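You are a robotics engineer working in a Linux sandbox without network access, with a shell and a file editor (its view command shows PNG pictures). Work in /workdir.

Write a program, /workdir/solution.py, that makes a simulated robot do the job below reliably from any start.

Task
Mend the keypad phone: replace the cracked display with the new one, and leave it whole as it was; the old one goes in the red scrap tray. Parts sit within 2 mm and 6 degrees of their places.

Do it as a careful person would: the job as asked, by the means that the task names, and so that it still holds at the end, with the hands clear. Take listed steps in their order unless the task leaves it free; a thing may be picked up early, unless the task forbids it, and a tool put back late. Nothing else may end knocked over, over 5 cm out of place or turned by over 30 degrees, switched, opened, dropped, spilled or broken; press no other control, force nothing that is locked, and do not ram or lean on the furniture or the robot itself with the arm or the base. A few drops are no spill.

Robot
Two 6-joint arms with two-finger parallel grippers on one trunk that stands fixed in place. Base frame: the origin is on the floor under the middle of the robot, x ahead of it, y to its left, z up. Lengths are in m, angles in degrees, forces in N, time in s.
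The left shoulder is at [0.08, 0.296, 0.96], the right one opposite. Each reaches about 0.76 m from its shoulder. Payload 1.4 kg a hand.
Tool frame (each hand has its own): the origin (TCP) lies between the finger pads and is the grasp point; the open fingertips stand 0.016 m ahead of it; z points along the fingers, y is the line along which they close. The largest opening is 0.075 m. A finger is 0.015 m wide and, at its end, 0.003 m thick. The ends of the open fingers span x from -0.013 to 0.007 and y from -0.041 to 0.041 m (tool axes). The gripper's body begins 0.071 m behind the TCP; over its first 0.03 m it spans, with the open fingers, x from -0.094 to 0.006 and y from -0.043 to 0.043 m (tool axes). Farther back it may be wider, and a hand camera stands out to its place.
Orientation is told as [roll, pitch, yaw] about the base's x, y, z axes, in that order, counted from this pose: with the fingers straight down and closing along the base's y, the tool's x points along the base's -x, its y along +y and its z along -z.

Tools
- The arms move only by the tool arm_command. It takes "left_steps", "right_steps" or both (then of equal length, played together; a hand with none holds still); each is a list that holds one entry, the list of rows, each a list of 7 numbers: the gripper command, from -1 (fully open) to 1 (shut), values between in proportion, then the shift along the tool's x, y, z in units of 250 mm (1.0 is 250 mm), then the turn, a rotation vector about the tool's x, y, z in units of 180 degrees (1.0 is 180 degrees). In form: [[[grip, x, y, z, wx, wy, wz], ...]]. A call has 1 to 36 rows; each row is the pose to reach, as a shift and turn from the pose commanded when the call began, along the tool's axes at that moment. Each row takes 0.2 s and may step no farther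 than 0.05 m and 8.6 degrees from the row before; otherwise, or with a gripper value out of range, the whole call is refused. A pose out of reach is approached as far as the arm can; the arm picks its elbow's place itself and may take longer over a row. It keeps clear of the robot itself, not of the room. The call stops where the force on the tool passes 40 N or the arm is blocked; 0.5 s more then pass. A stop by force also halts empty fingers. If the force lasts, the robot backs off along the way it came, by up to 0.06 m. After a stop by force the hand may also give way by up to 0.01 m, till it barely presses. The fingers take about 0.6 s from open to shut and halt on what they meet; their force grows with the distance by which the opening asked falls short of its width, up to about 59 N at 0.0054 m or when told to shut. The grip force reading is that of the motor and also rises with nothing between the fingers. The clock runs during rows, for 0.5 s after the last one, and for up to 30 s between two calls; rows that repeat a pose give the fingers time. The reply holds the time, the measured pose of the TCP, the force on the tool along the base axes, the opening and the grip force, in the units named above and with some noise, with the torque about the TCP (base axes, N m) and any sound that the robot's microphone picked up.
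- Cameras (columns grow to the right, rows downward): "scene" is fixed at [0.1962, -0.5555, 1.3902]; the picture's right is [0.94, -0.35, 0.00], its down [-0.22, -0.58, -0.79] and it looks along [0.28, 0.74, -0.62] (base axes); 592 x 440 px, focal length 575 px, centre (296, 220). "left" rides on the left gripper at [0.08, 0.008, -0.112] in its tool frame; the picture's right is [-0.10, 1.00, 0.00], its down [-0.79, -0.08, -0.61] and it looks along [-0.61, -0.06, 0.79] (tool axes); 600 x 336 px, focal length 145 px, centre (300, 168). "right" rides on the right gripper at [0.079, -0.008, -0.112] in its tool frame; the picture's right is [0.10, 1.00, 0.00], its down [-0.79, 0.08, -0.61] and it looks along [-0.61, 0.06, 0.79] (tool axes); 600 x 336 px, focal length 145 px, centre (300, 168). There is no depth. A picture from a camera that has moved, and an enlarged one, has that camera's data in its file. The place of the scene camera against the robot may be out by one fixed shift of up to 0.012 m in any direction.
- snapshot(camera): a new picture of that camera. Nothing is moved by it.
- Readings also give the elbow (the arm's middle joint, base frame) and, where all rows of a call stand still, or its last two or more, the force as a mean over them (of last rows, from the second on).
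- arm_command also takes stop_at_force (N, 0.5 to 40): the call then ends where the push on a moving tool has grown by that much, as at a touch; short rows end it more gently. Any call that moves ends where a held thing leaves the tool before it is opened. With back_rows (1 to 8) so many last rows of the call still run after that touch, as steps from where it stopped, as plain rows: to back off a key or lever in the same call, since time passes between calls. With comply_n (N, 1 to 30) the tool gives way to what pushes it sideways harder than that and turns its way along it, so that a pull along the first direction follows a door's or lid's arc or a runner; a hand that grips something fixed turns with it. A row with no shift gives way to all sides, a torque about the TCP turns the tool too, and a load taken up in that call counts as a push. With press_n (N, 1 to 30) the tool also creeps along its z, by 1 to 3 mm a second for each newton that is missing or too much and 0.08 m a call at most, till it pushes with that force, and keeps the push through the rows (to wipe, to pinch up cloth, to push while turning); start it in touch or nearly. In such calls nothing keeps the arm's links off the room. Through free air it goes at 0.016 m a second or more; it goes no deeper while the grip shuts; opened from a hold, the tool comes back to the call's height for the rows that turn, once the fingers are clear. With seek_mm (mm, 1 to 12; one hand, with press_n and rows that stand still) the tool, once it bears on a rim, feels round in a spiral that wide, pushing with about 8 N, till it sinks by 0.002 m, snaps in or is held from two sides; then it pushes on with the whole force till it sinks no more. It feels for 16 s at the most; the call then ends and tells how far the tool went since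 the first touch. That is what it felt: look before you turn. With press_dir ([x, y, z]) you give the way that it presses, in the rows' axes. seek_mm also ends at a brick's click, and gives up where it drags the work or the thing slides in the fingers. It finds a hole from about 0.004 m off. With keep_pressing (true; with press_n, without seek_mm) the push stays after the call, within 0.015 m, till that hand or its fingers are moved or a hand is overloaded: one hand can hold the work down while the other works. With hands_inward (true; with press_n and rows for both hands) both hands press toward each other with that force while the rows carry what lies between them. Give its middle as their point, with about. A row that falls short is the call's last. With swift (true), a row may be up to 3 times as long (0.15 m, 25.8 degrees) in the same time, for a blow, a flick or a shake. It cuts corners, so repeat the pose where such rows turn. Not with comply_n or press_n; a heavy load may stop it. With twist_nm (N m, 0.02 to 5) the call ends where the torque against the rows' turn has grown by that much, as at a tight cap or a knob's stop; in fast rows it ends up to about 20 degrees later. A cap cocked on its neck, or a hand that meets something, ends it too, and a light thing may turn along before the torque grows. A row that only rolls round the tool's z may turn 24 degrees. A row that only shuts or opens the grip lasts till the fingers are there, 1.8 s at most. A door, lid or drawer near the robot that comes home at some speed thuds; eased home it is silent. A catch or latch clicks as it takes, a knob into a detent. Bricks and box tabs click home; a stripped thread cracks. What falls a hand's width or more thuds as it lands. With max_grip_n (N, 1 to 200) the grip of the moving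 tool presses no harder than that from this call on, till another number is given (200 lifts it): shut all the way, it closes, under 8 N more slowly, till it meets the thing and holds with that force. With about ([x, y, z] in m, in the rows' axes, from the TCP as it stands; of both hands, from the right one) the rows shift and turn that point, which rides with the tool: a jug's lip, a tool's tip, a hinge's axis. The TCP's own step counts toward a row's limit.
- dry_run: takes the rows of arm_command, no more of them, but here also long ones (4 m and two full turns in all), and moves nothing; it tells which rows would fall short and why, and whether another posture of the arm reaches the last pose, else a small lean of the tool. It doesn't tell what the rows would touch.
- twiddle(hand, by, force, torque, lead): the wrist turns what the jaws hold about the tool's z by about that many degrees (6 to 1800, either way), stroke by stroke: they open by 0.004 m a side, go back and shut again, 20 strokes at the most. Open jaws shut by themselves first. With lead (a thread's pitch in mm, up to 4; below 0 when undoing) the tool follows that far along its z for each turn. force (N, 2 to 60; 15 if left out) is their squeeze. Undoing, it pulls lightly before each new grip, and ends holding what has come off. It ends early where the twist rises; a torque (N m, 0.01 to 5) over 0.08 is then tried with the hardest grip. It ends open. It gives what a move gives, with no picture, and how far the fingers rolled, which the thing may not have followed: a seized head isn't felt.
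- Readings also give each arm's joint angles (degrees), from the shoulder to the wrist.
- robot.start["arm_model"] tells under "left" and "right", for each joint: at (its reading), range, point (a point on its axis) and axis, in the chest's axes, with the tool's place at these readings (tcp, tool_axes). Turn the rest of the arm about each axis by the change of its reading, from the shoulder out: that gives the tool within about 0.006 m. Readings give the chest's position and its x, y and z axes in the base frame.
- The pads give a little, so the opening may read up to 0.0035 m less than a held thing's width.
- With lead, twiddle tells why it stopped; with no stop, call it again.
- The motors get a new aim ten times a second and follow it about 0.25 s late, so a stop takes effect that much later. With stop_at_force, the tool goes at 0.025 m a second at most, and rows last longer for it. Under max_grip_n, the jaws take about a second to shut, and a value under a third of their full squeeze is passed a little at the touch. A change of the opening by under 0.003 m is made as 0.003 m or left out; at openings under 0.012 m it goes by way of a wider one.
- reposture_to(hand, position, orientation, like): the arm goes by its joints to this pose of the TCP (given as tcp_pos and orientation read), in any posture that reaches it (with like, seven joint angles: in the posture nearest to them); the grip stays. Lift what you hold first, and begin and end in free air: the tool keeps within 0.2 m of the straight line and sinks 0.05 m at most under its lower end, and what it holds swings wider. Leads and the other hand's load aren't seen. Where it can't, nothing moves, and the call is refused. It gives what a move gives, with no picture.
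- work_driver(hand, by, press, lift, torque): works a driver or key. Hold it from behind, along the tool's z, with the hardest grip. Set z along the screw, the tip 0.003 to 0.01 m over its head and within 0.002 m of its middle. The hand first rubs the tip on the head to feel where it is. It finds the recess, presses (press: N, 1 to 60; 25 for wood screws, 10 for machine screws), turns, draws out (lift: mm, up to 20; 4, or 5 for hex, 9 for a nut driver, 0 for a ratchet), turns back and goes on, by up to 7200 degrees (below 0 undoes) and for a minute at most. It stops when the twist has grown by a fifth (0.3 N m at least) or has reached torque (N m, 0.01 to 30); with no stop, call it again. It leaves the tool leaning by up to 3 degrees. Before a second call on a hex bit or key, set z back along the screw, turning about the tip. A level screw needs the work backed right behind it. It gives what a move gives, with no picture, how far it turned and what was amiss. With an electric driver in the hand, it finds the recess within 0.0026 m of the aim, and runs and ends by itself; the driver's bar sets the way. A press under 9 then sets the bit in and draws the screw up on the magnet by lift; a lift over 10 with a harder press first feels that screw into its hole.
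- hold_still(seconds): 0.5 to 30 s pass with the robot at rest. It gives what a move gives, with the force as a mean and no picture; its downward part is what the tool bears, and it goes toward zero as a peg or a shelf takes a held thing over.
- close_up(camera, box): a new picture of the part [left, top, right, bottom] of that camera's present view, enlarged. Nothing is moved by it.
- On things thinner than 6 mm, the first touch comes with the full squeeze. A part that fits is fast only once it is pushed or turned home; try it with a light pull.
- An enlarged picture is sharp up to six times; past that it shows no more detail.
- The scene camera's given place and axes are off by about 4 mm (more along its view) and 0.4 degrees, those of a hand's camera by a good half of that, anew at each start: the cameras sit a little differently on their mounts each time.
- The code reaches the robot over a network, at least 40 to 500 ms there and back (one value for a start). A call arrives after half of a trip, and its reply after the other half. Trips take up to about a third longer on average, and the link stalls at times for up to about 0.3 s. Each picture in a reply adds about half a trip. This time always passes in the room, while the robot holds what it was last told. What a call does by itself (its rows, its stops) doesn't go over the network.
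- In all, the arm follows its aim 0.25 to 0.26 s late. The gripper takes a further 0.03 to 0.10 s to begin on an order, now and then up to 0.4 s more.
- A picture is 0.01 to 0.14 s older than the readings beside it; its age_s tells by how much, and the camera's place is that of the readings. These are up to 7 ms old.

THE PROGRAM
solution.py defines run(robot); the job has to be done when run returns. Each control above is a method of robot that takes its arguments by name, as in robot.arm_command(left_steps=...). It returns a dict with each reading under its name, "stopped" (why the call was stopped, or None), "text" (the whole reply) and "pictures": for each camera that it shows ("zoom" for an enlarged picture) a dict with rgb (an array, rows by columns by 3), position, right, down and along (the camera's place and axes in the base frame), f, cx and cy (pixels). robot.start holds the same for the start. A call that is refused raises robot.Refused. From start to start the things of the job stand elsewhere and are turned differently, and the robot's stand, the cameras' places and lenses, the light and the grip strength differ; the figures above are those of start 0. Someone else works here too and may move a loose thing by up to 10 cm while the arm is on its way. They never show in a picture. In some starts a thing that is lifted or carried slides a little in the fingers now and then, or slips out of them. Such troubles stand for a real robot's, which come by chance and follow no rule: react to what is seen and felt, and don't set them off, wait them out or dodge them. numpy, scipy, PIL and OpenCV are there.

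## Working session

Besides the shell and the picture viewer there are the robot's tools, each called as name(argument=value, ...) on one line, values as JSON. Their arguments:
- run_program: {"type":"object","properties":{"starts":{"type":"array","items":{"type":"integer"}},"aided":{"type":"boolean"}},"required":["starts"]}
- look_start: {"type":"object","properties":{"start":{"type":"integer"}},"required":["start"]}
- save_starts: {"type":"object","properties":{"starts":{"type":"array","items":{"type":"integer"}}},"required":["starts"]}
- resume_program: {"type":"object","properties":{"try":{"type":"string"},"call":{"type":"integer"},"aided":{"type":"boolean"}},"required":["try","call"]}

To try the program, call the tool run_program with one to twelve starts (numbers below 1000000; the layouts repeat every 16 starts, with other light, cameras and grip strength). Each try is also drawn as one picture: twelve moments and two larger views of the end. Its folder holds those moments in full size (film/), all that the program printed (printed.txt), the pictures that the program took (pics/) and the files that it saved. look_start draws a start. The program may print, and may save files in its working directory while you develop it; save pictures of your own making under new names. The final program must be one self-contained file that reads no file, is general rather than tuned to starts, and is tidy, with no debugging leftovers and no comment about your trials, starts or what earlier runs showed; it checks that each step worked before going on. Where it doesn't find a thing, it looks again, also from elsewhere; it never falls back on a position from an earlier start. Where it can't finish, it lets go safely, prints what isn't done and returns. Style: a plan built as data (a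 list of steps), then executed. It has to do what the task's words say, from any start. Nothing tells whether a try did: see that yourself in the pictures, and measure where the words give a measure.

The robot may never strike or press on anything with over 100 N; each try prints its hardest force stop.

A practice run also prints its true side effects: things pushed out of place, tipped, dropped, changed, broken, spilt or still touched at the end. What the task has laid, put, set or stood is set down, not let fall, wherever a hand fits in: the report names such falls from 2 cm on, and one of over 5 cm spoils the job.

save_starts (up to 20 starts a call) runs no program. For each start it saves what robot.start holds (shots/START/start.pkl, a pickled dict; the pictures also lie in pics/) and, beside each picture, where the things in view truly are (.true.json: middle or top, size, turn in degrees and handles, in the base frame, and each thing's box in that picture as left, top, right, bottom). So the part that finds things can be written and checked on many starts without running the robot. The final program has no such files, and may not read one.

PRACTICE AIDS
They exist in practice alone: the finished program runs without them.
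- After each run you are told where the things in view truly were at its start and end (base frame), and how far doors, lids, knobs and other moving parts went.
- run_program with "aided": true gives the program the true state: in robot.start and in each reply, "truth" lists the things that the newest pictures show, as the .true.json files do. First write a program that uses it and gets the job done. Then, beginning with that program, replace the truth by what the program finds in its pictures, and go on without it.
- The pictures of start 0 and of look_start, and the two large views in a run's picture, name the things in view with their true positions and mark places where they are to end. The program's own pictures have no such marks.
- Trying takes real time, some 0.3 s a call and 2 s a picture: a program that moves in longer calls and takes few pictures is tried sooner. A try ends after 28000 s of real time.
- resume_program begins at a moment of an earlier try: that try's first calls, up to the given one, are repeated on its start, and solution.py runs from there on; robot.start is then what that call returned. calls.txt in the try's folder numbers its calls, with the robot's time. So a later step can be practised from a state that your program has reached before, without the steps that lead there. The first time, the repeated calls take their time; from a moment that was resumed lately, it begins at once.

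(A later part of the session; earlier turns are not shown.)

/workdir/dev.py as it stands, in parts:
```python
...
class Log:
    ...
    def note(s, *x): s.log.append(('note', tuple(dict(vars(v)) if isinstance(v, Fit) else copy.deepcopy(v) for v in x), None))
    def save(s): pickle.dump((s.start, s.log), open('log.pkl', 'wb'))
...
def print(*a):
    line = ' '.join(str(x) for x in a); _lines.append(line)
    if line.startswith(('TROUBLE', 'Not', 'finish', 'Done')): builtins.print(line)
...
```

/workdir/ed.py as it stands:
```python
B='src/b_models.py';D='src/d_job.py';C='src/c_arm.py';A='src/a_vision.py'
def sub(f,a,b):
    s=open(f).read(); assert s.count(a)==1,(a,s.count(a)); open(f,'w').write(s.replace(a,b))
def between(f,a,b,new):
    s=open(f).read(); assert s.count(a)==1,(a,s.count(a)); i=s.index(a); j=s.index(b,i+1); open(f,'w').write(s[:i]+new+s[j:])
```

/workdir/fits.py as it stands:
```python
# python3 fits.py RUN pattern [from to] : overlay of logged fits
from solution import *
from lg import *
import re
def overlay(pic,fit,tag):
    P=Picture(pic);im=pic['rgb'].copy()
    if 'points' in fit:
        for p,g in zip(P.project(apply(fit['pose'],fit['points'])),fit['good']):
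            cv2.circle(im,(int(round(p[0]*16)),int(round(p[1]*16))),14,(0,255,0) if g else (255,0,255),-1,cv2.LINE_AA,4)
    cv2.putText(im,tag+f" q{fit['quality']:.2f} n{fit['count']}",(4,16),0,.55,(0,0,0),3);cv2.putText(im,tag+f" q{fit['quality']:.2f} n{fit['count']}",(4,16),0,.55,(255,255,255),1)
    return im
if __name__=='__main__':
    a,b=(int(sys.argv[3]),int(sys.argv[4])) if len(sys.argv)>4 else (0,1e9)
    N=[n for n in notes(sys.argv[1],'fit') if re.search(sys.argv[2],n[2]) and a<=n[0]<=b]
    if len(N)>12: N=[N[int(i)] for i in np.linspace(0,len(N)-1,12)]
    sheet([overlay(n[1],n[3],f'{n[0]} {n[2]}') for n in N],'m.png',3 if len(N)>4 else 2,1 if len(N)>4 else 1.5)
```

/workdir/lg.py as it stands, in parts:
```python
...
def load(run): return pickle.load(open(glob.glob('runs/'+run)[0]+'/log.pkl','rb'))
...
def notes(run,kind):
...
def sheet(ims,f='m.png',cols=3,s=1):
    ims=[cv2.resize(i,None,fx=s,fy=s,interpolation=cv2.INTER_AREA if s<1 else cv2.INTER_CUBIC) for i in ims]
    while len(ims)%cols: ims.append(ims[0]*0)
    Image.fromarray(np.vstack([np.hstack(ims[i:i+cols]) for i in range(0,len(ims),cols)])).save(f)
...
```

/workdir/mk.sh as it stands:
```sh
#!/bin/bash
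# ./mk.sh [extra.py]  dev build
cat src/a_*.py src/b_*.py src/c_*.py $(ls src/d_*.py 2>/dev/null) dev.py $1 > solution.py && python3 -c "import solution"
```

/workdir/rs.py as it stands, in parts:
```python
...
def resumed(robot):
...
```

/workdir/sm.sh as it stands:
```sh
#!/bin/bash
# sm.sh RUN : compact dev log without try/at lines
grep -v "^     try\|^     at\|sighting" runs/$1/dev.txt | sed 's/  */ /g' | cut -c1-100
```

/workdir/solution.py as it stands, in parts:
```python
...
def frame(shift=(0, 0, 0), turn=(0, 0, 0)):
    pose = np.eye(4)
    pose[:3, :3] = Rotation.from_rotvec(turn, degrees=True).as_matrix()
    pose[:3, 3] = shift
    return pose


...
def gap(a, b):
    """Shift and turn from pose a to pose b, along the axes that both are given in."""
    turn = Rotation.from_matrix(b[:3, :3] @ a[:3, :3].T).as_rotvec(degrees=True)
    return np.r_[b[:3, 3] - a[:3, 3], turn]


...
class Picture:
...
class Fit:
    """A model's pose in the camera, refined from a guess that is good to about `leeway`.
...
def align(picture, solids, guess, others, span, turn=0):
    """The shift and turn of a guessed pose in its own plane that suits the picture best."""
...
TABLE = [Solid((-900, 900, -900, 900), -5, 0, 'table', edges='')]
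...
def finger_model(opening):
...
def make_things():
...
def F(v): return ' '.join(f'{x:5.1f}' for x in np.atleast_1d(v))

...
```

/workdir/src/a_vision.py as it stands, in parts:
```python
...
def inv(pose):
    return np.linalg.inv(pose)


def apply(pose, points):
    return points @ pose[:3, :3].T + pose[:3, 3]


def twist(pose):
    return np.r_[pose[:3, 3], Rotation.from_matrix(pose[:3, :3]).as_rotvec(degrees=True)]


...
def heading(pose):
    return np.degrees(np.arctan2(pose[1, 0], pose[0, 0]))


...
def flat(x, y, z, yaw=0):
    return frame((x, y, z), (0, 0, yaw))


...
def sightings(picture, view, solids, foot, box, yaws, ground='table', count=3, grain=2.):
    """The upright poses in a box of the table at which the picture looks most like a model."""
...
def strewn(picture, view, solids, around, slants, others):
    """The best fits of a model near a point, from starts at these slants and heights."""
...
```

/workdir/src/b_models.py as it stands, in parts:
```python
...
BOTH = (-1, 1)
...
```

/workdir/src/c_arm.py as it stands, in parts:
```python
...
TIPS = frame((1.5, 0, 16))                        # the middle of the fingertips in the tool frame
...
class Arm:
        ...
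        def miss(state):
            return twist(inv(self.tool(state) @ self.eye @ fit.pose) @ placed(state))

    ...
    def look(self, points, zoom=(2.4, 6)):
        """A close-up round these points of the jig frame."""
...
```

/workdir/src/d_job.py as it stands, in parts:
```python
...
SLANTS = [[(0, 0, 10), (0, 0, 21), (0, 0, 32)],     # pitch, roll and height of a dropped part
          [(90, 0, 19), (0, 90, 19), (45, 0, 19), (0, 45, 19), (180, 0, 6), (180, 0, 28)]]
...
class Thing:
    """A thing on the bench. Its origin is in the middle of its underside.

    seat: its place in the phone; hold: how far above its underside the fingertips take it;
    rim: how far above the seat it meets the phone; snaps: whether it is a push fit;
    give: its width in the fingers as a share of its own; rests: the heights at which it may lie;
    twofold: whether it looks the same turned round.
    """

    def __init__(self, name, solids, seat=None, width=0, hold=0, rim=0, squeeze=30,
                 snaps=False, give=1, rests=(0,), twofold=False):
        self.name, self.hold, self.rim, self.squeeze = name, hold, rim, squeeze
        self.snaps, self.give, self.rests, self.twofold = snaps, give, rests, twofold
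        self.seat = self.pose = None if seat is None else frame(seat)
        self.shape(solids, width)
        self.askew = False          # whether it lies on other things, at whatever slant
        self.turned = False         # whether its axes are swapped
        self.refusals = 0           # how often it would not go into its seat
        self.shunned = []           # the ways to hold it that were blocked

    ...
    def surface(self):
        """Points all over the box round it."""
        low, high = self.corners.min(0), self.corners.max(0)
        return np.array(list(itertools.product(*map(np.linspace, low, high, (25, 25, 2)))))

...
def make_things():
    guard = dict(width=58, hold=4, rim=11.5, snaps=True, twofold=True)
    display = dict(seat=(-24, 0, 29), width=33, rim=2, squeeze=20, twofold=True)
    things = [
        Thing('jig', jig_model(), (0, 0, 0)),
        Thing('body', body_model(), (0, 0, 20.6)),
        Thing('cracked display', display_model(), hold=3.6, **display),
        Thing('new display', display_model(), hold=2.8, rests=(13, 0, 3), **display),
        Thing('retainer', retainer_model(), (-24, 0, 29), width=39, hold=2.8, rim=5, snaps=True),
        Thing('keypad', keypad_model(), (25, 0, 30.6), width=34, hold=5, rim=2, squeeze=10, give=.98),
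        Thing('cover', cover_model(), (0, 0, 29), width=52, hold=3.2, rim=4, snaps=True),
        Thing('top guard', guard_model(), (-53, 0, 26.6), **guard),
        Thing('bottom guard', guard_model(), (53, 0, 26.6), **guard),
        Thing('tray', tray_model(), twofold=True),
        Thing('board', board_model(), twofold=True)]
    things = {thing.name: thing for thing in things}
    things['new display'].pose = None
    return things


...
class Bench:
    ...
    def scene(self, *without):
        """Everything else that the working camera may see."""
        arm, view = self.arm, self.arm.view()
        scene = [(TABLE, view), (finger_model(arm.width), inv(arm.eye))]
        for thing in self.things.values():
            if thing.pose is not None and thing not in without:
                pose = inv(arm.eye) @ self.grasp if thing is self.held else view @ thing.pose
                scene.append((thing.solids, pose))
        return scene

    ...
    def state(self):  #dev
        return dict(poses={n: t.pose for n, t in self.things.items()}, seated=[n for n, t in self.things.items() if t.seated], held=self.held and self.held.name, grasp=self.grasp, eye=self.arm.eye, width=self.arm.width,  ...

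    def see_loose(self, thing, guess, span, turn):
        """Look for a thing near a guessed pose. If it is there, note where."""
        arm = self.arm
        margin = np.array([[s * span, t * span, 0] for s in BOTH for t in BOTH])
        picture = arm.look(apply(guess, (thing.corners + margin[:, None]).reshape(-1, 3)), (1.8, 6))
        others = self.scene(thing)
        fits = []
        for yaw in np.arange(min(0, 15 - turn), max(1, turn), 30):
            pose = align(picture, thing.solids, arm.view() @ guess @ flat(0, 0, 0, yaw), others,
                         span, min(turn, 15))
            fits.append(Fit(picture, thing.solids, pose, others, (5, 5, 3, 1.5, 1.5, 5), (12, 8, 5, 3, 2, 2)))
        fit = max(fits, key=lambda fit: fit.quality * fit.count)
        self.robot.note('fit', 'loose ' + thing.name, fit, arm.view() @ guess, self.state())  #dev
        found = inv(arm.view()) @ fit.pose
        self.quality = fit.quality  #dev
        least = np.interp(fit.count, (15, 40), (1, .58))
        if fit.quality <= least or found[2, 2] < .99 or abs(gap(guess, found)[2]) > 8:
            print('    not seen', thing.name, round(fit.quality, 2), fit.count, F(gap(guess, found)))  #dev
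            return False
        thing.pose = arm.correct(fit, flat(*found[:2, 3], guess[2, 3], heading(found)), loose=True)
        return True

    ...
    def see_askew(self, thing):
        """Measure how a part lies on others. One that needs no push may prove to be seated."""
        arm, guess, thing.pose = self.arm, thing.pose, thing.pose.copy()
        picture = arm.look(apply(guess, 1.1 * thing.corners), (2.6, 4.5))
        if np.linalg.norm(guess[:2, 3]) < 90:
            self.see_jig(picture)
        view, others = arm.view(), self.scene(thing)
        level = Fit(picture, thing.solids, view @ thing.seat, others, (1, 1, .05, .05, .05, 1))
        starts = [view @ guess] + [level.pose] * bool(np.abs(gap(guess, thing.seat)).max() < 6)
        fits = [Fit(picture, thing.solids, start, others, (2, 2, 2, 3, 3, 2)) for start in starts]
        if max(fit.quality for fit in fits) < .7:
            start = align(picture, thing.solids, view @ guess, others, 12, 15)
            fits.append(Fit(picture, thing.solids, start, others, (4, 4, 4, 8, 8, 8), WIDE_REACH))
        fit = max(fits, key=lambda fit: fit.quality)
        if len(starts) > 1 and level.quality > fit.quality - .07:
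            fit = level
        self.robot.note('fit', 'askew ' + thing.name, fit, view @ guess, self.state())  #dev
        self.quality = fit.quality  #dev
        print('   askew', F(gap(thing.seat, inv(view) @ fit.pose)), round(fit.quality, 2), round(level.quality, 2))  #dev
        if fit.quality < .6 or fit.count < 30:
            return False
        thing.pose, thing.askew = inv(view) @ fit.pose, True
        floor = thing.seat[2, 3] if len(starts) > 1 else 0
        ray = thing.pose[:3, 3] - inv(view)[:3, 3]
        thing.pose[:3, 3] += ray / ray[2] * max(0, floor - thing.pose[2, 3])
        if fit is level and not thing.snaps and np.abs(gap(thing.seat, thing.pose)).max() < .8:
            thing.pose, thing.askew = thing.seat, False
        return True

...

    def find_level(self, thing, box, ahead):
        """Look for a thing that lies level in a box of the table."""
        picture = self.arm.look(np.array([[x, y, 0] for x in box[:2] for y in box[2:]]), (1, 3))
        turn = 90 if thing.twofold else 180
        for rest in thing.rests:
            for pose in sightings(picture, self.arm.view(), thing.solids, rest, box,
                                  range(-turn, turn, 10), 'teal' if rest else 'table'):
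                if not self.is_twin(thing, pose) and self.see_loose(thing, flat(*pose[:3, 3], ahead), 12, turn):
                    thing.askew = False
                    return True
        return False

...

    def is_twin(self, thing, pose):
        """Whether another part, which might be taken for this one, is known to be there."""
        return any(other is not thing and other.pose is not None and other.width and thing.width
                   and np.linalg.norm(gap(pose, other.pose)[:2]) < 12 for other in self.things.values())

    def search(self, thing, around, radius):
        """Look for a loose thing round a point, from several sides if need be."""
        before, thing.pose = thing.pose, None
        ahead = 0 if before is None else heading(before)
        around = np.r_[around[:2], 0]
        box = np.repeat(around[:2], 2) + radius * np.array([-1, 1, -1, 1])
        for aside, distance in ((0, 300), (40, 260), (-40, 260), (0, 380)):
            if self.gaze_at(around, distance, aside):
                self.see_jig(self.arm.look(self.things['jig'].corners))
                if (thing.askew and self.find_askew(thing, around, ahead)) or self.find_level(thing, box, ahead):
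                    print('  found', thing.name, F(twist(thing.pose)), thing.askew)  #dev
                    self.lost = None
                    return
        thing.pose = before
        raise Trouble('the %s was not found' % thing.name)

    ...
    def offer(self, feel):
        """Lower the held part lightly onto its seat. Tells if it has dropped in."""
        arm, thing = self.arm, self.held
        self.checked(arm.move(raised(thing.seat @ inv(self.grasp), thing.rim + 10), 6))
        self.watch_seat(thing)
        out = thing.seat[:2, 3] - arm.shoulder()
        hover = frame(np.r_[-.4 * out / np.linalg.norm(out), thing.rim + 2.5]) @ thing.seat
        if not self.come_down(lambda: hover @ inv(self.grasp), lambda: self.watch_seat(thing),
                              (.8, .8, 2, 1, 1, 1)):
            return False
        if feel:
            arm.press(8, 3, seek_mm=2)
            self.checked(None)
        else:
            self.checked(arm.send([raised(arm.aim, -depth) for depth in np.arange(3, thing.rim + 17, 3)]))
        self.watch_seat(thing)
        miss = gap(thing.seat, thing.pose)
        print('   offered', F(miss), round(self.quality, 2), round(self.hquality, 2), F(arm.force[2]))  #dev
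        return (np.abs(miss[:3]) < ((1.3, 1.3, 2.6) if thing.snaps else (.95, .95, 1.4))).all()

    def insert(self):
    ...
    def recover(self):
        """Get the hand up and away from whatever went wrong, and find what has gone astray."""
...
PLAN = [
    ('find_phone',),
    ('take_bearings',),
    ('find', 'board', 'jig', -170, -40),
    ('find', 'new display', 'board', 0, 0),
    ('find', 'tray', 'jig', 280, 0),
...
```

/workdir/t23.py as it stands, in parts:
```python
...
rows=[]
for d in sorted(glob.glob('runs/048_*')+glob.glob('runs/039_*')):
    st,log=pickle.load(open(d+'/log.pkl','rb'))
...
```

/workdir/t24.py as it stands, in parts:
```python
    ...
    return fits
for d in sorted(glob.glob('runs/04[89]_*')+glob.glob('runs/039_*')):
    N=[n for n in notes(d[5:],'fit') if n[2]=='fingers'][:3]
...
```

```bash
cd /workdir; ./sm.sh 052_start136 | sed -n '/^take_off top/,/^take_off bottom/p'; ./sm.sh 052_start136 | sed -n '/^put_on top/,$p' | head -32; python3 fits.py 052_start136 "top guard" 1 440
```

```text
take_off top guard 28 38.7 20
 carry top guard left 0.0 0.0 0.0 0.0
 grip 57.6 0.3 0.4 -1.1 -0.1 0.1 -0.1
 pull -2.6 16 pop
 held -0.1 0.0 0.4 -0.1 -0.4 0.1 0.96
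 held 0.0 0.1 -0.3 0.0 1.1 -0.1 0.95
 down 0 -0.3 -0.0 -1.2 -0.1 0.0 -0.1 -1.2 -0.3 7.6
take_off bottom guard 58 92.0 24
put_on top guard 405 625.0 60
 carry top guard left 0.0 0.0 0.0 0.0
 not seen top guard 0.0 0 1.9 -4.0 0.0 0.0 -0.0 0.0
 not seen top guard 0.0 0 4.4 10.3 0.0 0.0 -0.0 15.0
 askew -117.3 0.6 -26.6 0.0 -0.0 -1.1 0.0 0.0
TROUBLE 409 the top guard was not where it had been
put_on top guard 409 629.0 61
 not seen top guard 0.49 61 3.7 -1.3 0.4 0.1 0.0 17.8
 not seen top guard 0.39 49 10.2 -9.5 0.1 0.0 -0.0 17.8
 found top guard -260.8 6.5 0.0 0.0 0.0 16.7 False
 carry top guard left 0.0 0.0 0.0 0.0
 not seen top guard 0.08 17 -4.8 0.5 -4.0 0.1 0.0 -0.8
 grip 57.6 -0.4 0.2 0.9 0.3 0.1 0.1
 pull -2.1 21 
 held wide 0.65
 held -1.4 -0.1 -1.9 -0.1 20.5 0.1 0.74
 offered -0.5 0.4 7.4 -0.2 -0.3 0.2 0.95 0.93 13.3
 offered 0.3 0.3 4.3 0.0 -0.7 0.0 0.95 0.93 10.3
 offered -0.2 0.8 7.7 0.0 0.1 0.3 0.95 0.85 12.3
 offered 0.5 0.4 4.4 0.2 -0.9 0.3 0.95 0.93 9.8
 offered 0.7 0.7 7.6 -0.3 0.2 0.2 0.96 0.89 11.3
 press 8 3 -1.5 1.3 10.3 
 offered 1.2 0.3 4.3 -0.1 -3.2 0.3 0.94 0.94 0.3
 offered -0.8 0.3 4.4 -0.2 -0.8 0.1 0.96 0.93 11.2
 offered 0.8 2.0 8.3 0.1 0.3 0.4 0.95 0.84 11.5
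TROUBLE 519 the top guard would not go into its seat
put_on top guard 519 799.1 80
 held wide 0.6
 held -4.9 0.2 3.0 -0.1 2.5 0.0 0.77
 down 0 -0.4 -0.2 0.8 -0.4 0.0 0.2 -2.5 -0.5 7.7
 carry top guard left 0.0 0.0 0.0 0.0
 grip 57.6 0.2 0.2 0.8 0.1 0.1 -0.0
```

View /workdir/m.png

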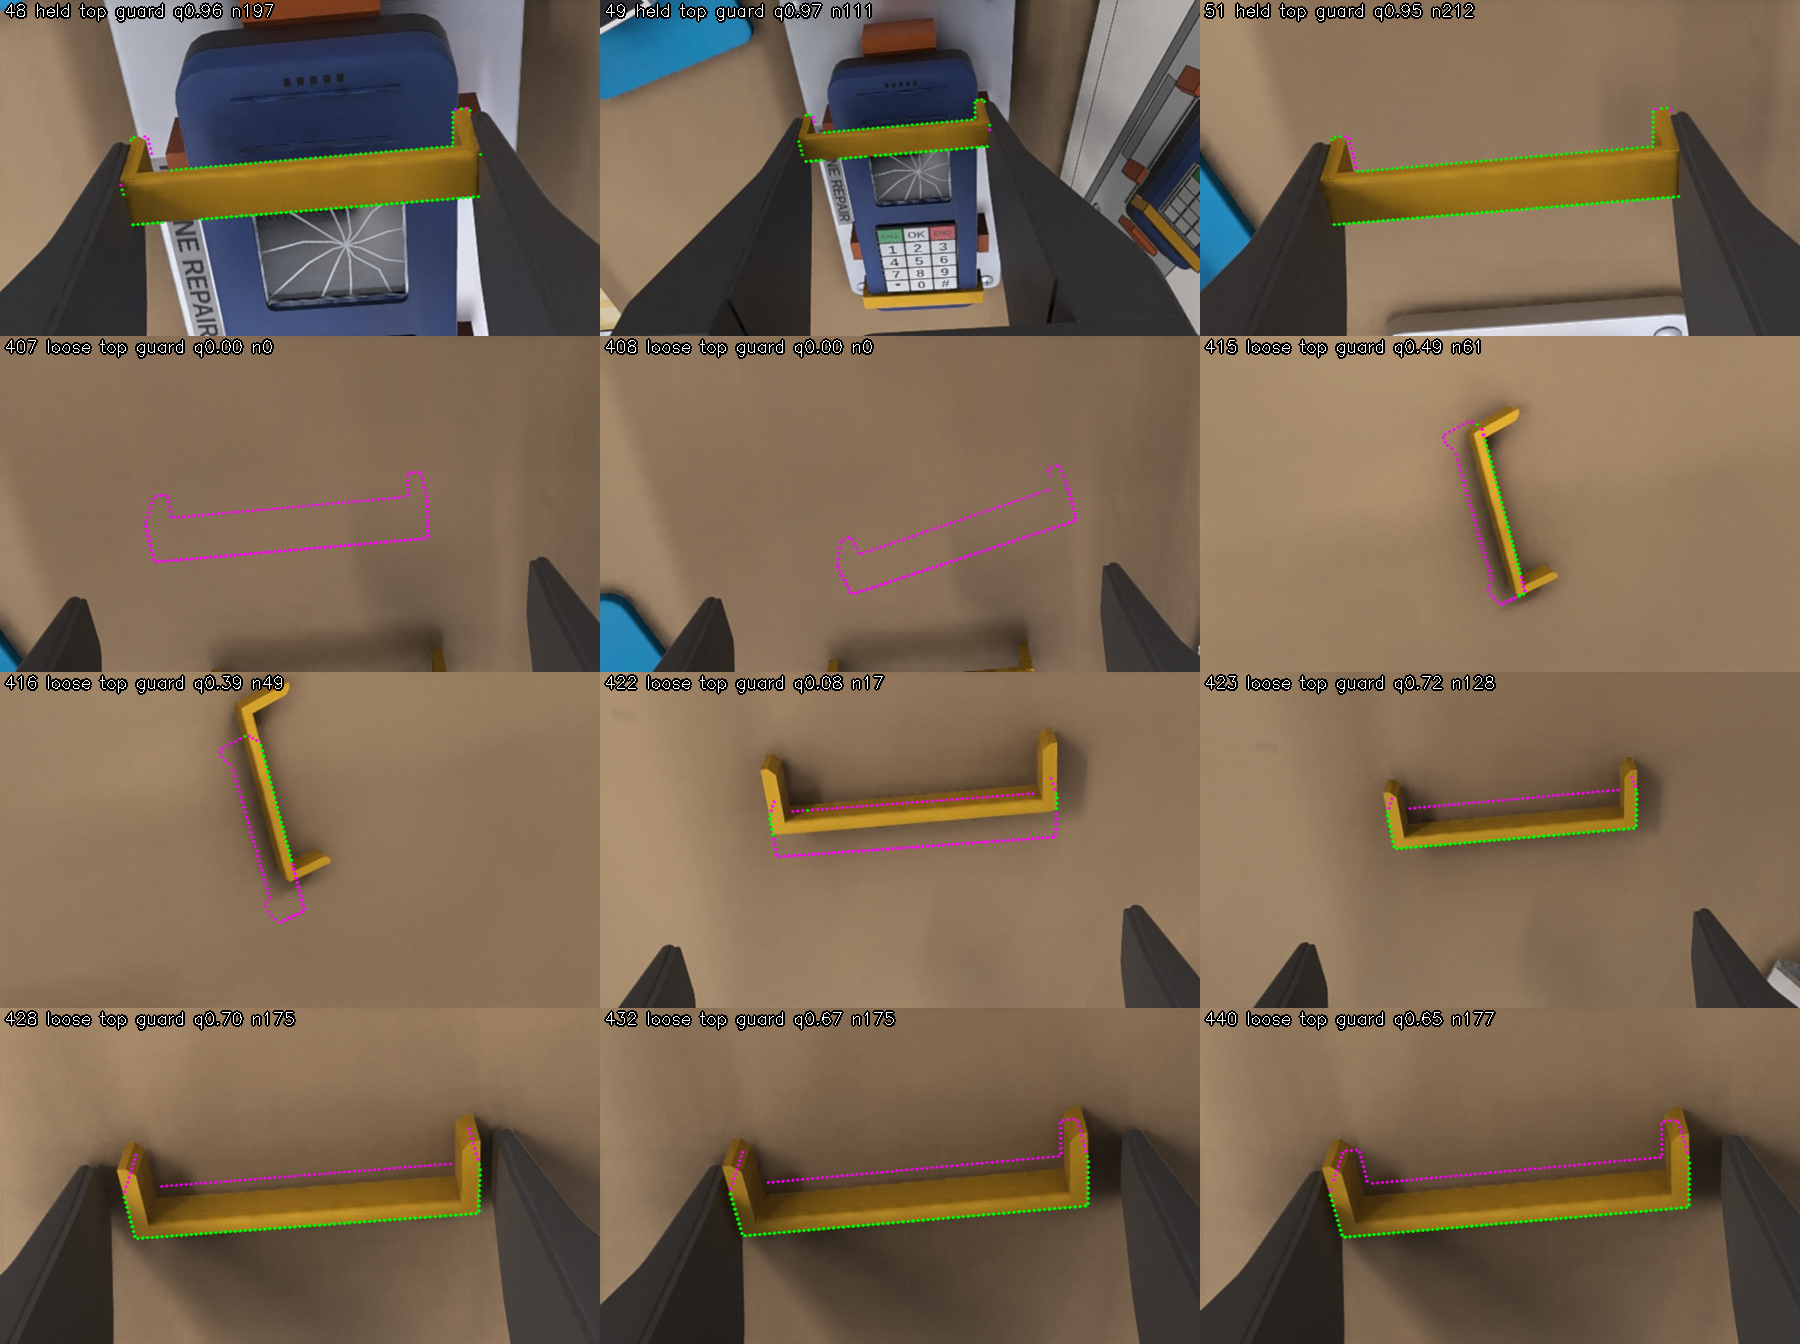

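```bash
cd /workdir && cat > t25.py <<'E'
from lg import *
import collections
Q=collections.defaultdict(list)
for d in sorted(glob.glob('runs/04[89]_*')+glob.glob('runs/052_*')):
    if d.endswith('136'): continue
    st,log=load(d[5:])
    for n,kw,r in log:
        if n=='note' and kw[0]=='fit' and kw[1].startswith(('loose','held')) and kw[2]['quality']>.45: Q[kw[1].replace('top ','').replace('bottom ','')].append(kw[2]['quality'])
for k,v in sorted(Q.items()): print(k,len(v),np.percentile(v,[0,1,5,25,50]))
E
python3 t25.py; for r in 141; do ./sm.sh 052_start$r | sed -n '/^put_on top/,/^put_on bottom/p' | head -9; grep "spot top" runs/052_start$r/dev.txt; done;  ./sm.sh 052_start141 | sed -n '/^put_on new/,/^put_on retainer/p';  ./sm.sh 052_start118 | sed -n '/^put_on new/,/^put_on retainer/p'
```

```text
held cover 399 [0.76 0.8  0.83 0.88 0.91]
held cracked display 146 [0.76 0.83 0.88 0.95 0.97]
held guard 639 [0.76 0.8  0.87 0.94 0.97]
held keypad 323 [0.67 0.68 0.73 0.78 0.82]
held new display 272 [0.47 0.73 0.85 0.93 0.96]
held retainer 374 [0.48 0.53 0.74 0.86 0.93]
loose board 34 [0.82 0.84 0.9  0.91 0.92]
loose cover 138 [0.9  0.9  0.91 0.93 0.94]
loose cracked display 128 [0.9  0.91 0.93 0.99 1.  ]
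loose guard 292 [0.83 0.84 0.9  0.95 0.97]
loose keypad 149 [0.45 0.54 0.76 0.81 0.83]
loose new display 153 [0.78 0.87 0.91 1.   1.  ]
loose retainer 140 [0.77 0.85 0.86 0.92 0.96]
loose tray 84 [0.64 0.7  0.77 0.95 0.99]
put_on top guard 493 711.8 82
 carry top guard right 15.7 -0.0 179.3 6.7
 not seen top guard 0.0 0 3.4 4.6 0.0 -0.0 0.0 -2.5
 not seen top guard 0.0 0 -20.7 10.6 -0.0 -0.0 0.0 2.5
 askew -45.4 -99.9 -26.6 -0.0 0.0 -0.6 0.0 0.0
TROUBLE 497 the top guard was not where it had been
put_on top guard 497 715.1 83
 found top guard -38.3 -121.4 0.0 0.0 0.0 0.2 False
 carry top guard right 15.7 -0.0 179.3 6.8
  spot top guard right -100.0 -100.0   0.0   0.0   0.0   0.0   9.9
put_on new display 219 329.7 54
 carry new display left 0.0 -10.0 0.0 19.9
 grip 32.1 -0.5 -0.5 -2.0 -0.2 0.1 -0.2
 pull -2.5 21 
 held -0.3 -0.1 0.2 -0.2 0.2 0.0 0.98
 offered 0.5 0.1 1.5 0.2 -0.0 -0.1 0.86 0.99 8.6
 offered -0.3 -0.2 1.5 -0.0 0.2 -0.0 0.89 0.97 9.2
 offered 2.2 2.5 1.4 0.7 -0.5 -0.0 0.9 0.94 2.7
 offered 0.5 0.9 1.7 0.2 -0.2 0.1 0.86 0.98 9.0
 offered 0.6 0.2 1.4 0.3 -0.3 0.0 0.88 0.99 7.9
 press 8 3 3.6 -4.8 9.8 
 offered 2.8 2.4 2.7 4.4 -2.9 -0.3 0.87 0.91 -0.6
 offered 0.1 -0.6 1.9 -0.1 0.1 -0.0 0.89 0.97 5.7
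 offered 0.7 -0.0 1.9 -0.1 -0.1 -0.0 0.88 0.97 6.9
TROUBLE 333 the new display would not go into its seat
put_on new display 333 484.5 64
 spot new display left -150.0 -130.0 0.0 0.0 0.0 0.0 7.3
 held -0.1 0.0 0.2 -0.1 0.4 -0.0 0.99
 down 0 -0.5 0.2 1.1 0.1 0.0 0.1 -0.9 1.6 10.9
 carry new display right 7.9 -0.0 179.8 8.9
 grip 32.1 1.5 -0.5 -0.2 -0.1 -0.2 0.1
 pull -2.4 21 
 held -0.1 -0.1 -0.1 -0.1 0.3 0.0 1.0
 offered 0.1 0.9 0.0 0.3 0.1 -0.2 0.86 0.96 7.8
 askew -0.1 0.1 -0.0 0.0 -0.0 0.2 0.98 0.98
put_on retainer new display 387 564.6 68
put_on new display 222 376.5 54
 carry new display left 0.0 0.0 180.0 3.0
 grip 32.5 0.6 0.1 -0.6 -0.2 0.1 -0.1
 pull -3.5 16 
 held 0.0 0.0 0.3 0.2 -0.4 0.0 1.0
 offered 0.1 -0.4 0.6 0.0 -0.0 -0.1 0.89 0.99 7.4
 askew 0.6 -1.2 0.6 -1.7 -0.5 2.3 0.96 0.8
TROUBLE 260 the new display did not go home
put_on new display 260 441.6 57
 sides {False: np.float64(0.0), True: np.float64(9.828610843112553)}
 carry new display left 0.0 0.0 180.0 0.0
 askew 0.6 -1.2 0.5 -2.1 -0.5 2.4 0.93 0.79
 askew 0.7 -1.2 0.6 -1.8 -0.4 2.3 0.94 0.73
 askew 0.7 -1.2 0.8 -1.9 -0.5 2.3 0.94 0.7
 grip 32.2 0.4 2.2 -0.5 0.5 0.0 -0.1
 pull -1.5 21 
 held wide 0.72
 held 1.1 -0.0 1.0 0.1 -1.0 0.0 0.72
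 offered -0.1 -0.1 1.5 0.2 -0.0 -0.1 0.85 0.87 8.4
 offered 0.6 0.2 1.5 0.2 -0.2 0.0 0.89 0.98 7.9
 offered -0.1 -1.1 1.6 0.1 -0.1 -0.3 0.87 0.91 6.9
 offered 0.0 -0.1 1.6 0.4 -0.1 0.0 0.87 0.99 8.8
 offered -0.1 -0.1 1.8 0.4 -0.2 -0.1 0.87 0.99 9.5
 press 8 3 -0.5 1.0 8.7 
 offered 1.1 -0.4 2.4 -0.2 -0.8 -0.0 0.89 0.99 0.9
 offered 0.3 -1.0 1.8 -0.0 -0.1 -0.2 0.89 0.97 9.4
 offered -0.5 -0.3 1.9 -0.1 0.1 -0.2 0.89 0.99 8.3
TROUBLE 351 the new display would not go into its seat
put_on new display 351 578.7 70
 spot new display left 110.0 -100.0 0.0 0.0 0.0 180.0 6.7
 held 0.3 -0.0 0.5 0.1 -0.6 -0.1 1.0
 down 0 0.2 0.0 2.7 -0.1 0.2 0.2 -2.2 -0.2 6.8
 carry new display left 0.0 0.0 180.0 0.0
 grip 32.5 -0.7 -1.2 -0.7 -0.1 0.1 -0.1
 pull -2.5 21 
 held 0.5 0.0 0.1 -0.0 -0.7 -0.1 1.0
 offered 0.1 0.6 0.6 -0.1 0.4 -0.1 0.88 0.97 7.7
 askew -0.2 -0.2 -0.0 0.0 -0.0 0.4 0.97 0.97
put_on retainer new display 392 647.2 73
```

```bash
cd /workdir && for r in 129 135; do sed -n '/^scrap/,/^put_on new/p' runs/052_start$r/dev.txt | sed 's/  */ /g' | tail -8; grep "found tray" runs/052_start$r/dev.txt; done; sed -n '/^scrap/,/^put_on new/p' runs/052_start134/dev.txt | sed 's/  */ /g' | grep -A8 -B6 TROUBLE
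```

```text
 try -0.4 0.7 1.1 -0.2 -0.1 -0.0
 try 1.2 -1.0 -1.7 -0.4 -0.4 -0.0
 grip 32.3 1.3 -1.0 -1.7 -0.4 -0.4 0.1
 pull -2.3 21 
 held 0.2 -0.1 0.3 0.0 0.4 -0.1 0.98
 held 0.0 0.0 0.1 0.1 0.1 -0.0 0.98
 down 0 -0.6 0.2 -0.6 -0.1 0.1 0.0 -2.3 0.5 6.5
put_on new display 247 341.7 43
  found tray 304.9  20.6   0.0   0.0   0.0   0.1 False
 try 0.6 0.3 0.3 -0.0 -0.2 0.0
 at 0.5 -0.2 -0.1 -0.1 -0.2 0.1 0.85
 grip 32.0 0.5 0.0 -0.1 0.0 -0.3 0.0
 pull -2.1 21 
 held 0.1 -0.0 0.4 -0.0 -0.2 -0.0 0.96
 held -0.0 0.1 0.2 -0.0 0.2 0.1 0.95
 down 0 0.5 -2.2 -0.8 -0.5 -0.1 -0.3 -5.4 -0.8 8.7
put_on new display 229 315.1 39
  found tray 325.0  35.4   0.0   0.0   0.0   1.1 False
 down 0 -1.0 -1.5 -0.3 -0.4 0.4 -0.1 -2.1 -0.4 4.7
 carry cracked display right 0.0 0.0 0.0 3.0
 eye 80.8 -8.3 -113.7 -30.5 -27.8 81.2 0.89
 not seen cracked display 0.0 0 -4.2 5.2 0.0 -0.0 -0.0 -5.0
 not seen cracked display 0.0 0 33.9 1.5 0.0 -0.0 -0.0 -15.0
 askew 142.8 -122.5 -29.0 -0.0 0.0 45.1 0.0 0.0
TROUBLE 214 the cracked display was not where it had been
scrap cracked display 214 385.6 63
 sighting 0.75 [ 204. -122.] 50
 sighting 0.69 [ -6. -18.] -90
 sighting 0.68 [ 162. -238.] -90
 found cracked display 204.5 -122.7 0.0 0.0 0.0 46.2 False
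 carry cracked display right 0.0 0.0 0.0 0.0
 try 0.4 -0.2 -0.3 -0.0 -0.1 0.0
 at 0.1 0.3 -0.7 0.1 -0.2 0.0 1.0
```

```bash
cd /workdir && cat > t26.py <<'E'
from fits import *
ims=[]
for r in sys.argv[1:]:
    N=[n for n in notes(r,'fit') if n[2]=='loose tray']
    N=N[:1]+N[-2:] if len(N)>2 else N+N[-1:]
    ims+=[overlay(n[1],n[3],f'{r[-3:]} {n[0]}') for n in N]
    print([np.round((inv(n[5]['view'])@n[3]['pose'])[:3,3],1) for n in N])
sheet(ims,'m.png',3,1)
E
python3 t26.py 052_start129 052_start135
```

```text
(no output)
```

View /workdir/m.png

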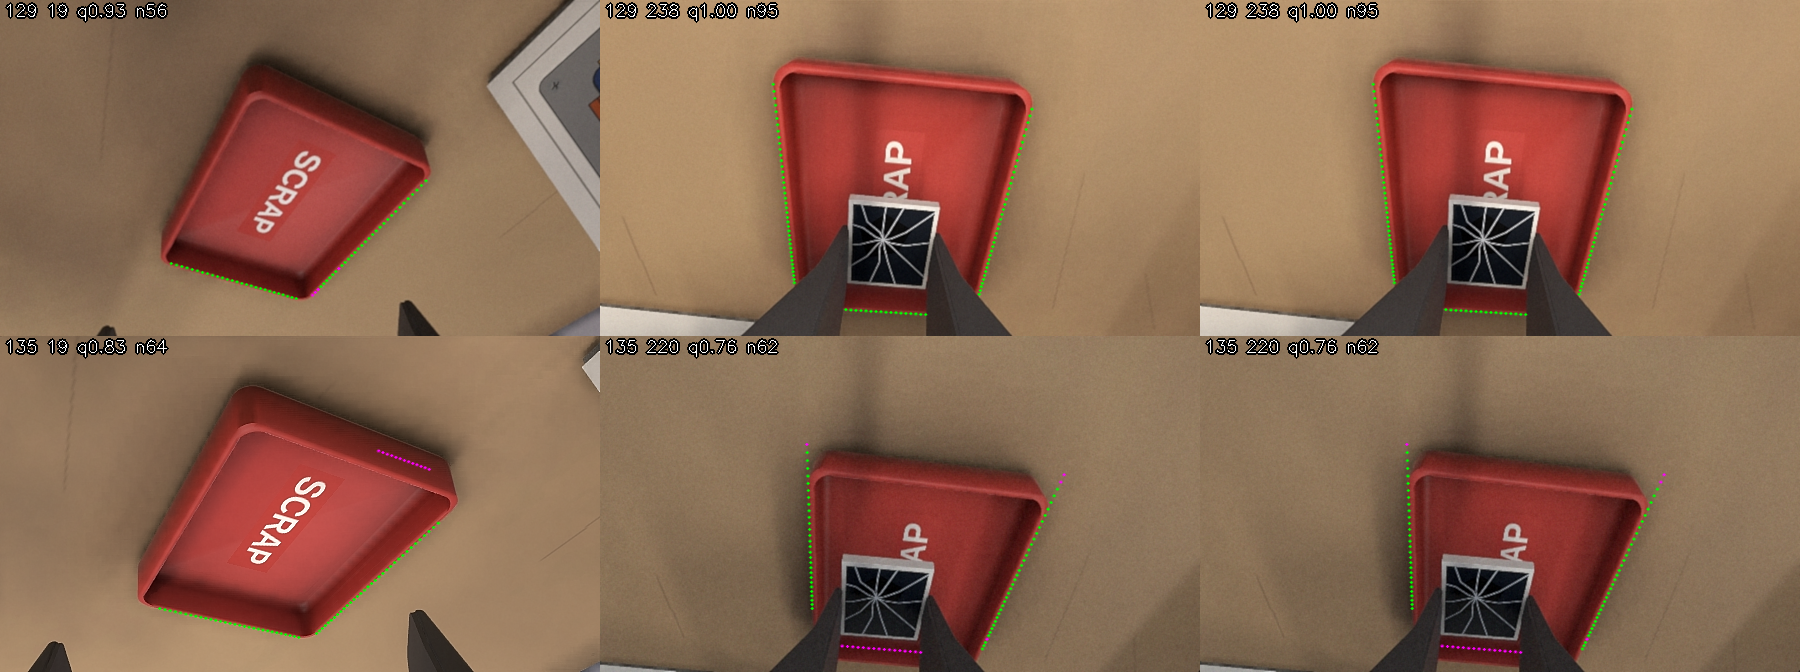

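```bash
cd /workdir && cat > t27.py <<'E'
from solution import *
from builtins import print
from lg import *
import collections
T=make_things()
def scene(st,name,low):
    view=st['view'];sc=[(TABLE,view@frame((0,0,-low))),(finger_model(st['width']),inv(st['eye']))]
    for n,p in st['poses'].items():
        if p is not None and n!=name: sc.append((T[n].solids,inv(st['eye'])@st['grasp'] if n==st['held'] else view@p))
    return sc
Q=collections.defaultdict(list)
for d in sorted(glob.glob('runs/048_*')+glob.glob('runs/052_*')):
    if d.endswith('136'): continue
    N=[n for n in notes(d[5:],'fit') if n[2].startswith('loose') and n[3]['quality']>.58]
    N=[n for i,n in enumerate(N) if 'tray' in n[2] or i%6==0]
    for k,pic,tag,fit,guess,st in N:
        name=tag[6:];P=Picture(pic);row=[]
        for low in (0,10):
            o=scene(st,name,low)
            start=align(P,T[name].solids,guess if name=='tray' and st['held'] else fit['pose'],o,8,5)
            f=Fit(P,T[name].solids,start,o,(5,5,3,1.5,1.5,5),(12,8,5,3,2,2));row+=[f.quality,f.count]
            pos=(inv(st['view'])@f.pose)[:3,3]
        dd=np.abs(gap(fit['pose'],f.pose)[:3]).max()
        Q[name.replace('top ','').replace('bottom ','')].append(row+[dd])
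        if name=='tray' and (dd>4 or f.quality<.7): print(d[-3:],k,np.round(row,2),F(pos),F(dd))
for k,v in sorted(Q.items()): v=np.array(v);print(k,len(v),'min',v.min(0),'median',np.median(v,0),'max dd',v[:,4].max().round(1))
E
python3 t27.py
```

```text
115 19 [  1.    63.     0.98 130.  ] 305.2  27.0  -2.4   4.7
124 19 [  0.83  84.     0.95 125.  ] 305.2  26.2  -1.8   4.0
124 214 [  0.94  34.     0.98 106.  ] 298.3  25.2  -4.0   5.9
124 215 [ 1. 30.  1. 86.] 298.1  25.1  -4.4   6.3
124 224 [ 1.   31.    0.99 78.  ] 297.1  22.3  -3.1   4.8
124 233 [ 1.   29.    0.98 79.  ] 297.0  22.5  -2.5   4.6
124 241 [  0.95  35.     0.97 106.  ] 297.0  21.4  -3.2   4.9
124 242 [ 0.87 26.    0.96 76.  ] 296.9  21.5  -3.5   5.3
124 250 [  0.98  39.     0.99 111.  ] 297.4  22.1  -2.7   4.3
124 251 [ 0.97 30.    0.96 78.  ] 297.3  22.1  -3.0   4.9
124 260 [ 1.   30.    0.94 77.  ] 297.2  22.2  -2.8   4.9
118 19 [  1.    61.     0.94 121.  ] 303.1  23.2  -2.2   4.3
134 19 [  0.98  60.     0.94 120.  ] 302.3  25.9  -4.6   8.1
135 19 [ 1.   63.    0.47 63.  ] 326.3  36.5  -0.7   0.1
135 220 [ 0.76 62.    0.5  62.  ] 317.0  20.3  -3.2   0.0
board 23 min [ 0.81 88.    0.81 88.    0.02] median [  0.92 129.     0.92 129.     0.09] max dd 0.2
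cover 9 min [  0.91 294.     0.9  294.     0.  ] median [  0.94 328.     0.93 329.     0.02] max dd 0.1
cracked display 6 min [  1. 202.   1. 236.   0.] median [  1.   237.5    1.   238.5    0.02] max dd 0.1
guard 24 min [  0.84 124.     0.81 131.     0.01] median [  0.96 245.     0.96 245.5    0.05] max dd 1.6
keypad 37 min [  0.77 399.     0.74 400.     0.  ] median [  0.82 561.     0.82 573.     0.04] max dd 0.2
new display 14 min [  1. 234.   1. 234.   0.] median [  1.   240.     1.   240.     0.02] max dd 0.1
retainer 11 min [  0.85 112.     0.85 134.     0.01] median [  0.96 156.     1.   166.     0.02] max dd 0.1
tray 62 min [ 0.64 26.    0.47 62.    0.  ] median [  0.99  91.     0.98 128.5    1.22] max dd 8.1
```

```bash
cd /workdir && cat > /tmp/e4.py <<'E'
from ed import *
sub(D,"scene = [(TABLE, view), (finger_model","scene = [(TABLE, view @ frame((0, 0, -10))), (finger_model")
sub(D,"""        least = np.interp(fit.count, (15, 40), (1, .58))
        if fit.quality <= least or found[2, 2] < .99 or abs(gap(guess, found)[2]) > 8:
""","""        if fit.quality < thing.likeness or fit.count < 40 or found[2, 2] < .99 or abs(gap(guess, found)[2]) > 8:
""")
sub(D,"        if fit.quality < .6 or fit.count < 30:\n","        if fit.quality < thing.likeness or fit.count < 30:\n")
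sub(D,"if max(fit.quality for fit in fits) < .7:","if max(fit.quality for fit in fits) < thing.likeness + .1:")
sub(D,"snaps=False, give=1, rests=(0,), twofold=False):","snaps=False, give=1, rests=(0,), twofold=False, likeness=.6):")
sub(D,"        self.seat = self.pose = None if","        self.likeness = likeness\n        self.seat = self.pose = None if")
sub(D,"twofold: whether it looks the same turned round.\n","twofold: whether it looks the same turned round; likeness: the poorest fit that counts as seeing it.\n")
sub(D,"rim=11.5, snaps=True, twofold=True)","rim=11.5, snaps=True, twofold=True, likeness=.77)")
between(D,"    def find_level(self","    def is_twin(","""    def find_in(self, thing, box, ahead):
        \"\"\"Look for a thing in a box of the table, level or else askew.\"\"\"
        picture = self.arm.look(np.array([[x, y, 0] for x in box[:2] for y in box[2:]]), (1, 3))
        turn, places = 90 if thing.twofold else 180, []
        for rest in thing.rests:
            for pose in sightings(picture, self.arm.view(), thing.solids, rest, box,
                                  range(-turn, turn, 10), 'teal' if rest else 'table'):
                if not self.is_twin(thing, pose):
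                    if self.see_loose(thing, flat(*pose[:3, 3], ahead), 12, turn):
                        thing.askew = False
                        return True
                    places.append(pose[:2, 3])
        return thing.seat is not None and self.find_askew(thing, places[:3], ahead)

    def find_askew(self, thing, places, ahead):
        \"\"\"Look round some places for a part that lies on other things or has toppled.\"\"\"
        view, others = self.arm.view(), self.scene(thing)
        square = np.array([[42 * s, 42 * t, 15] for s in BOTH for t in BOTH])
        pictures = [self.arm.look(np.r_[place, 0] + square) for place in places]
        for slants, (place, picture) in itertools.product(SLANTS, zip(places, pictures)):
            for fit in strewn(picture, view, thing.solids, place, slants, others):
                pose = inv(view) @ fit.pose
                headroom = self.headroom(apply(pose, thing.surface()), thing).min()
                if fit.quality > .5: print('     strewn', F(twist(pose)), round(fit.quality, 2), fit.count, F(headroom))  #dev
                if fit.quality > .5: self.robot.note('fit', 'strewn ' + thing.name, fit, fit.pose, dict(self.state(), picture=pictures.index(picture) - len(pictures)))  #dev
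                alike = fit.quality > max(.68, thing.likeness) and fit.count > 35
                if alike and abs(headroom) < 6 and not self.is_twin(thing, pose):
                    if thing.twofold and np.cos(np.radians(heading(pose) - ahead)) < 0:
                        pose = pose @ flat(0, 0, 0, 180)
                    thing.pose, thing.askew = pose, True
                    return True
        return False

""")
sub(D,"""        for aside, distance in ((0, 300), (40, 260)""","""        close_by = around[:2] + sorted(itertools.product((0, -44, 44), repeat=2), key=np.linalg.norm)
        for aside, distance in ((0, 300), (40, 260)""")
sub(D,"self.find_askew(thing, around, ahead)) or self.find_level(thing, box, ahead):","self.find_askew(thing, close_by, ahead)) or self.find_in(thing, box, ahead):")
sub(D,"""        return (np.abs(miss[:3]) < ((1.3, 1.3, 2.6) if thing.snaps else (.95, .95, 1.4))).all()
""","""        propped = max(0, thing.rim - (inv(self.grasp) @ TIPS)[2, 3])    # by fingertips on the rim
        return (np.abs(miss[:3]) < ((1.3, 1.3, 2.6) if thing.snaps else (.95, .95, 1.4 + propped))).all()
""")
E
python3 /tmp/e4.py; cat > x8.py <<'E'
def run(robot):
    robot, b = resumed(robot)
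    b.lost=b.things['top guard']
    try:
        for action,*names in PLAN[-4:-3]:
            for attempt in range(4):
                print(action,*names,robot.n)
                try:
                    b.recover();getattr(b,action)(*names);break
                except (Trouble, robot.Refused) as t: print('TROUBLE', robot.n, t)
    finally: robot.save()
E
python3 rs.py 052_start136 409 x8.py
```

```text
TROUBLE 409 the top guard was not where it had been
replayed 409
```

resume_program(try="052_start136", call=409)

```text
start 136: the program ran to its end; ended at 765 s after 66 calls; force stops 0; side effects: none; picture: runs/053_start136/film.png
truly, at the start (base frame, m): new display middle [0.344, 0.187, 0.755], turned -70.0 degrees; keypad middle [0.45, 0.06, 0.775], turned -90.0 degrees; keypad phone body middle [0.45, 0.085, 0.766], turned -90.0 degrees; steel retainer middle [0.45, 0.104, 0.772], turned -90.0 degrees; blue front cover middle [0.45, 0.085, 0.774], turned -90.0 degrees; yellow guard middle [0.45, 0.138, 0.773], turned -90.0 degrees; yellow guard middle [0.45, 0.032, 0.773], turned -90.0 degrees; cracked display middle [0.45, 0.109, 0.771], turned -90.0 degrees; red scrap tray inside top [0.47, -0.215, 0.744], turned -90.0 degrees; display rest board middle [0.344, 0.187, 0.746], turned -74.0 degrees; red scrap tray middle [0.47, -0.215, 0.751], turned -90.0 degrees; phone repair leaflet middle [0.618, 0.109, 0.873], turned -94.0 degrees
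truly, at the end (base frame, m): new display middle [0.45, 0.109, 0.771], turned -90.0 degrees; keypad middle [0.45, 0.06, 0.775], turned -90.0 degrees; keypad phone body middle [0.45, 0.085, 0.766], turned -90.0 degrees; steel retainer middle [0.45, 0.104, 0.772], turned -90.0 degrees; blue front cover middle [0.45, 0.085, 0.774], turned -90.0 degrees; yellow guard middle [0.44, 0.365, 0.744], turned -90.0 degrees; yellow guard middle [0.451, 0.205, 0.747], turned -90.0 degrees; cracked display middle [0.471, -0.215, 0.746], turned -90.0 degrees; red scrap tray inside top [0.47, -0.215, 0.744], turned -90.0 degrees; display rest board middle [0.344, 0.187, 0.746], turned -74.0 degrees; aluminium plunger middle [0.346, -0.541, 0.781], turned -90.0 degrees; aluminium plunger middle [0.402, -0.541, 0.781], turned -90.0 degrees; aluminium plunger middle [0.346, -0.593, 0.781], turned -90.0 degrees; green cartridge middle [0.458, -0.541, 0.789], turned -90.0 degrees; phone repair leaflet middle [0.631, 0.107, 0.873], turned -96.0 degrees; red scrap tray middle [0.47, -0.215, 0.751], turned -90.0 degrees
TROUBLE 63 there is no room to put the top guard down
TROUBLE 64 there is no room to put the top guard down
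TROUBLE 65 there is no room to put the top guard down
TROUBLE 66 there is no room to put the top guard down
```

```bash
cd /workdir && ./sm.sh 053_start136 | head -70
```

```text
put_on top guard 0
 not seen top guard 0.48 60 3.7 -1.1 0.3 0.0 -0.0 17.7
 not seen top guard 0.41 52 8.5 -10.3 0.0 0.0 -0.0 17.9
 strewn -261.6 5.1 2.6 -2.1 1.8 17.0 0.5 57 1.5
 strewn -261.6 5.1 2.6 -2.6 -3.0 -162.9 0.5 57 1.5
 strewn -262.5 6.0 1.3 -9.4 2.1 18.3 0.51 55 -3.5
 strewn -262.5 6.0 1.3 -3.0 -13.3 -161.1 0.51 55 -3.5
 strewn -262.1 6.1 1.5 -9.1 0.8 18.4 0.51 59 -3.1
 strewn -262.1 6.1 1.5 -1.1 -13.0 -161.1 0.51 59 -3.1
 strewn -278.0 2.9 5.6 -12.2 85.3 13.5 0.99 89 1.0
 found top guard -278.0 2.9 5.6 -12.2 85.3 13.5 True
 spot top guard left -279.7 -10.0 1.5 0.0 20.0 0.0 65.5
 carry top guard left 0.0 -55.0 0.0 65.0
 askew -226.1 0.9 -20.2 -12.5 80.7 12.8 0.85 0.0
 askew -225.7 1.0 -20.5 -12.4 81.2 12.9 0.9 0.0
 askew -225.6 1.5 -19.4 -14.5 94.6 11.2 0.92 0.0
 grip 57.6 0.1 1.9 2.7 0.5 0.1 -0.0
 pull -2.0 21 
 held -0.5 0.1 -0.4 -0.1 -0.2 0.0 0.79
 held wide 0.61
 held 1.1 0.0 1.1 -0.0 -11.0 0.0 0.78
 down 0 0.8 0.1 0.4 0.1 -0.0 0.1 -1.0 -0.1 7.7
 strewn -279.2 -11.9 1.6 -2.6 -17.6 -178.5 0.55 85 -4.2
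 strewn -279.2 -11.9 1.6 -11.3 1.6 0.6 0.55 85 -4.2
 strewn -288.4 -10.6 7.8 -0.6 97.6 0.2 0.97 96 1.4
 found top guard -288.4 -10.6 7.8 -135.3 -0.9 -118.4 True
TROUBLE 63 there is no room to put the top guard down
put_on top guard 63
TROUBLE 64 there is no room to put the top guard down
put_on top guard 64
TROUBLE 65 there is no room to put the top guard down
put_on top guard 65
TROUBLE 66 there is no room to put the top guard down
```

```bash
cd /workdir; python3 fits.py 053_start136 "held|askew" 1 60; python3 lg.py 053_start136 40 56
```

```text
40 arm_ l 5 | [0.4531, 0.352, 0.8096] [-1.0, 41.3, -71.3] [2.6, -0.7, -2.6] 0.0576  
41 arm_ l 3 | [0.4551, 0.3516, 0.8017] [-0.7, 41.1, -71.0] [-4.0, 0.7, 0.6] 0.0576  
43 arm_ l 3 | [0.4571, 0.3519, 0.8103] [0.1, 40.7, -70.5] [0.5, -1.2, -1.1] 0.0576  
44 arm_ l 16 | [0.4379, 0.3774, 0.8117] [-4.2, -35.3, -84.2] [4.3, 1.6, -1.2] 0.0576  
46 arm_ l 6 | [0.4383, 0.3713, 0.7758] [-2.8, -24.6, -85.4] [3.2, 1.8, -0.2] 0.0576  
47 arm_ l 8 | [0.4372, 0.3734, 0.7624] [-3.1, -24.6, -85.0] [-1.6, -1.3, 2.8] 0.0576  
48 arm_ l 3 | [0.4375, 0.3734, 0.7621] [-3.1, -24.6, -85.0] [-1.0, -0.1, 7.7] 0.0576  
49 arm_ l 4 | [0.437, 0.3735, 0.7627] [-3.2, -24.6, -85.0] [-0.6, -1.6, 2.6] 0.0576  
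50 arm_ l 4 | [0.4357, 0.3733, 0.7603] [-3.7, -24.7, -84.7] [-1.6, -0.7, 1.0] 0.0752  
51 arm_ l 7 | [0.4362, 0.3737, 0.7853] [-3.4, -24.7, -85.1] [0.9, -0.6, -2.5] 0.0752  
52 arm_ l 3 | [0.4356, 0.374, 0.8019] [-3.4, -24.7, -85.0] [0.8, -0.5, -1.3] 0.0752  
53 arm_ l 24 | [0.4446, 0.354, 0.9159] [-0.3, 2.0, 13.3] [-5.7, -1.3, -1.2] 0.0752  
```

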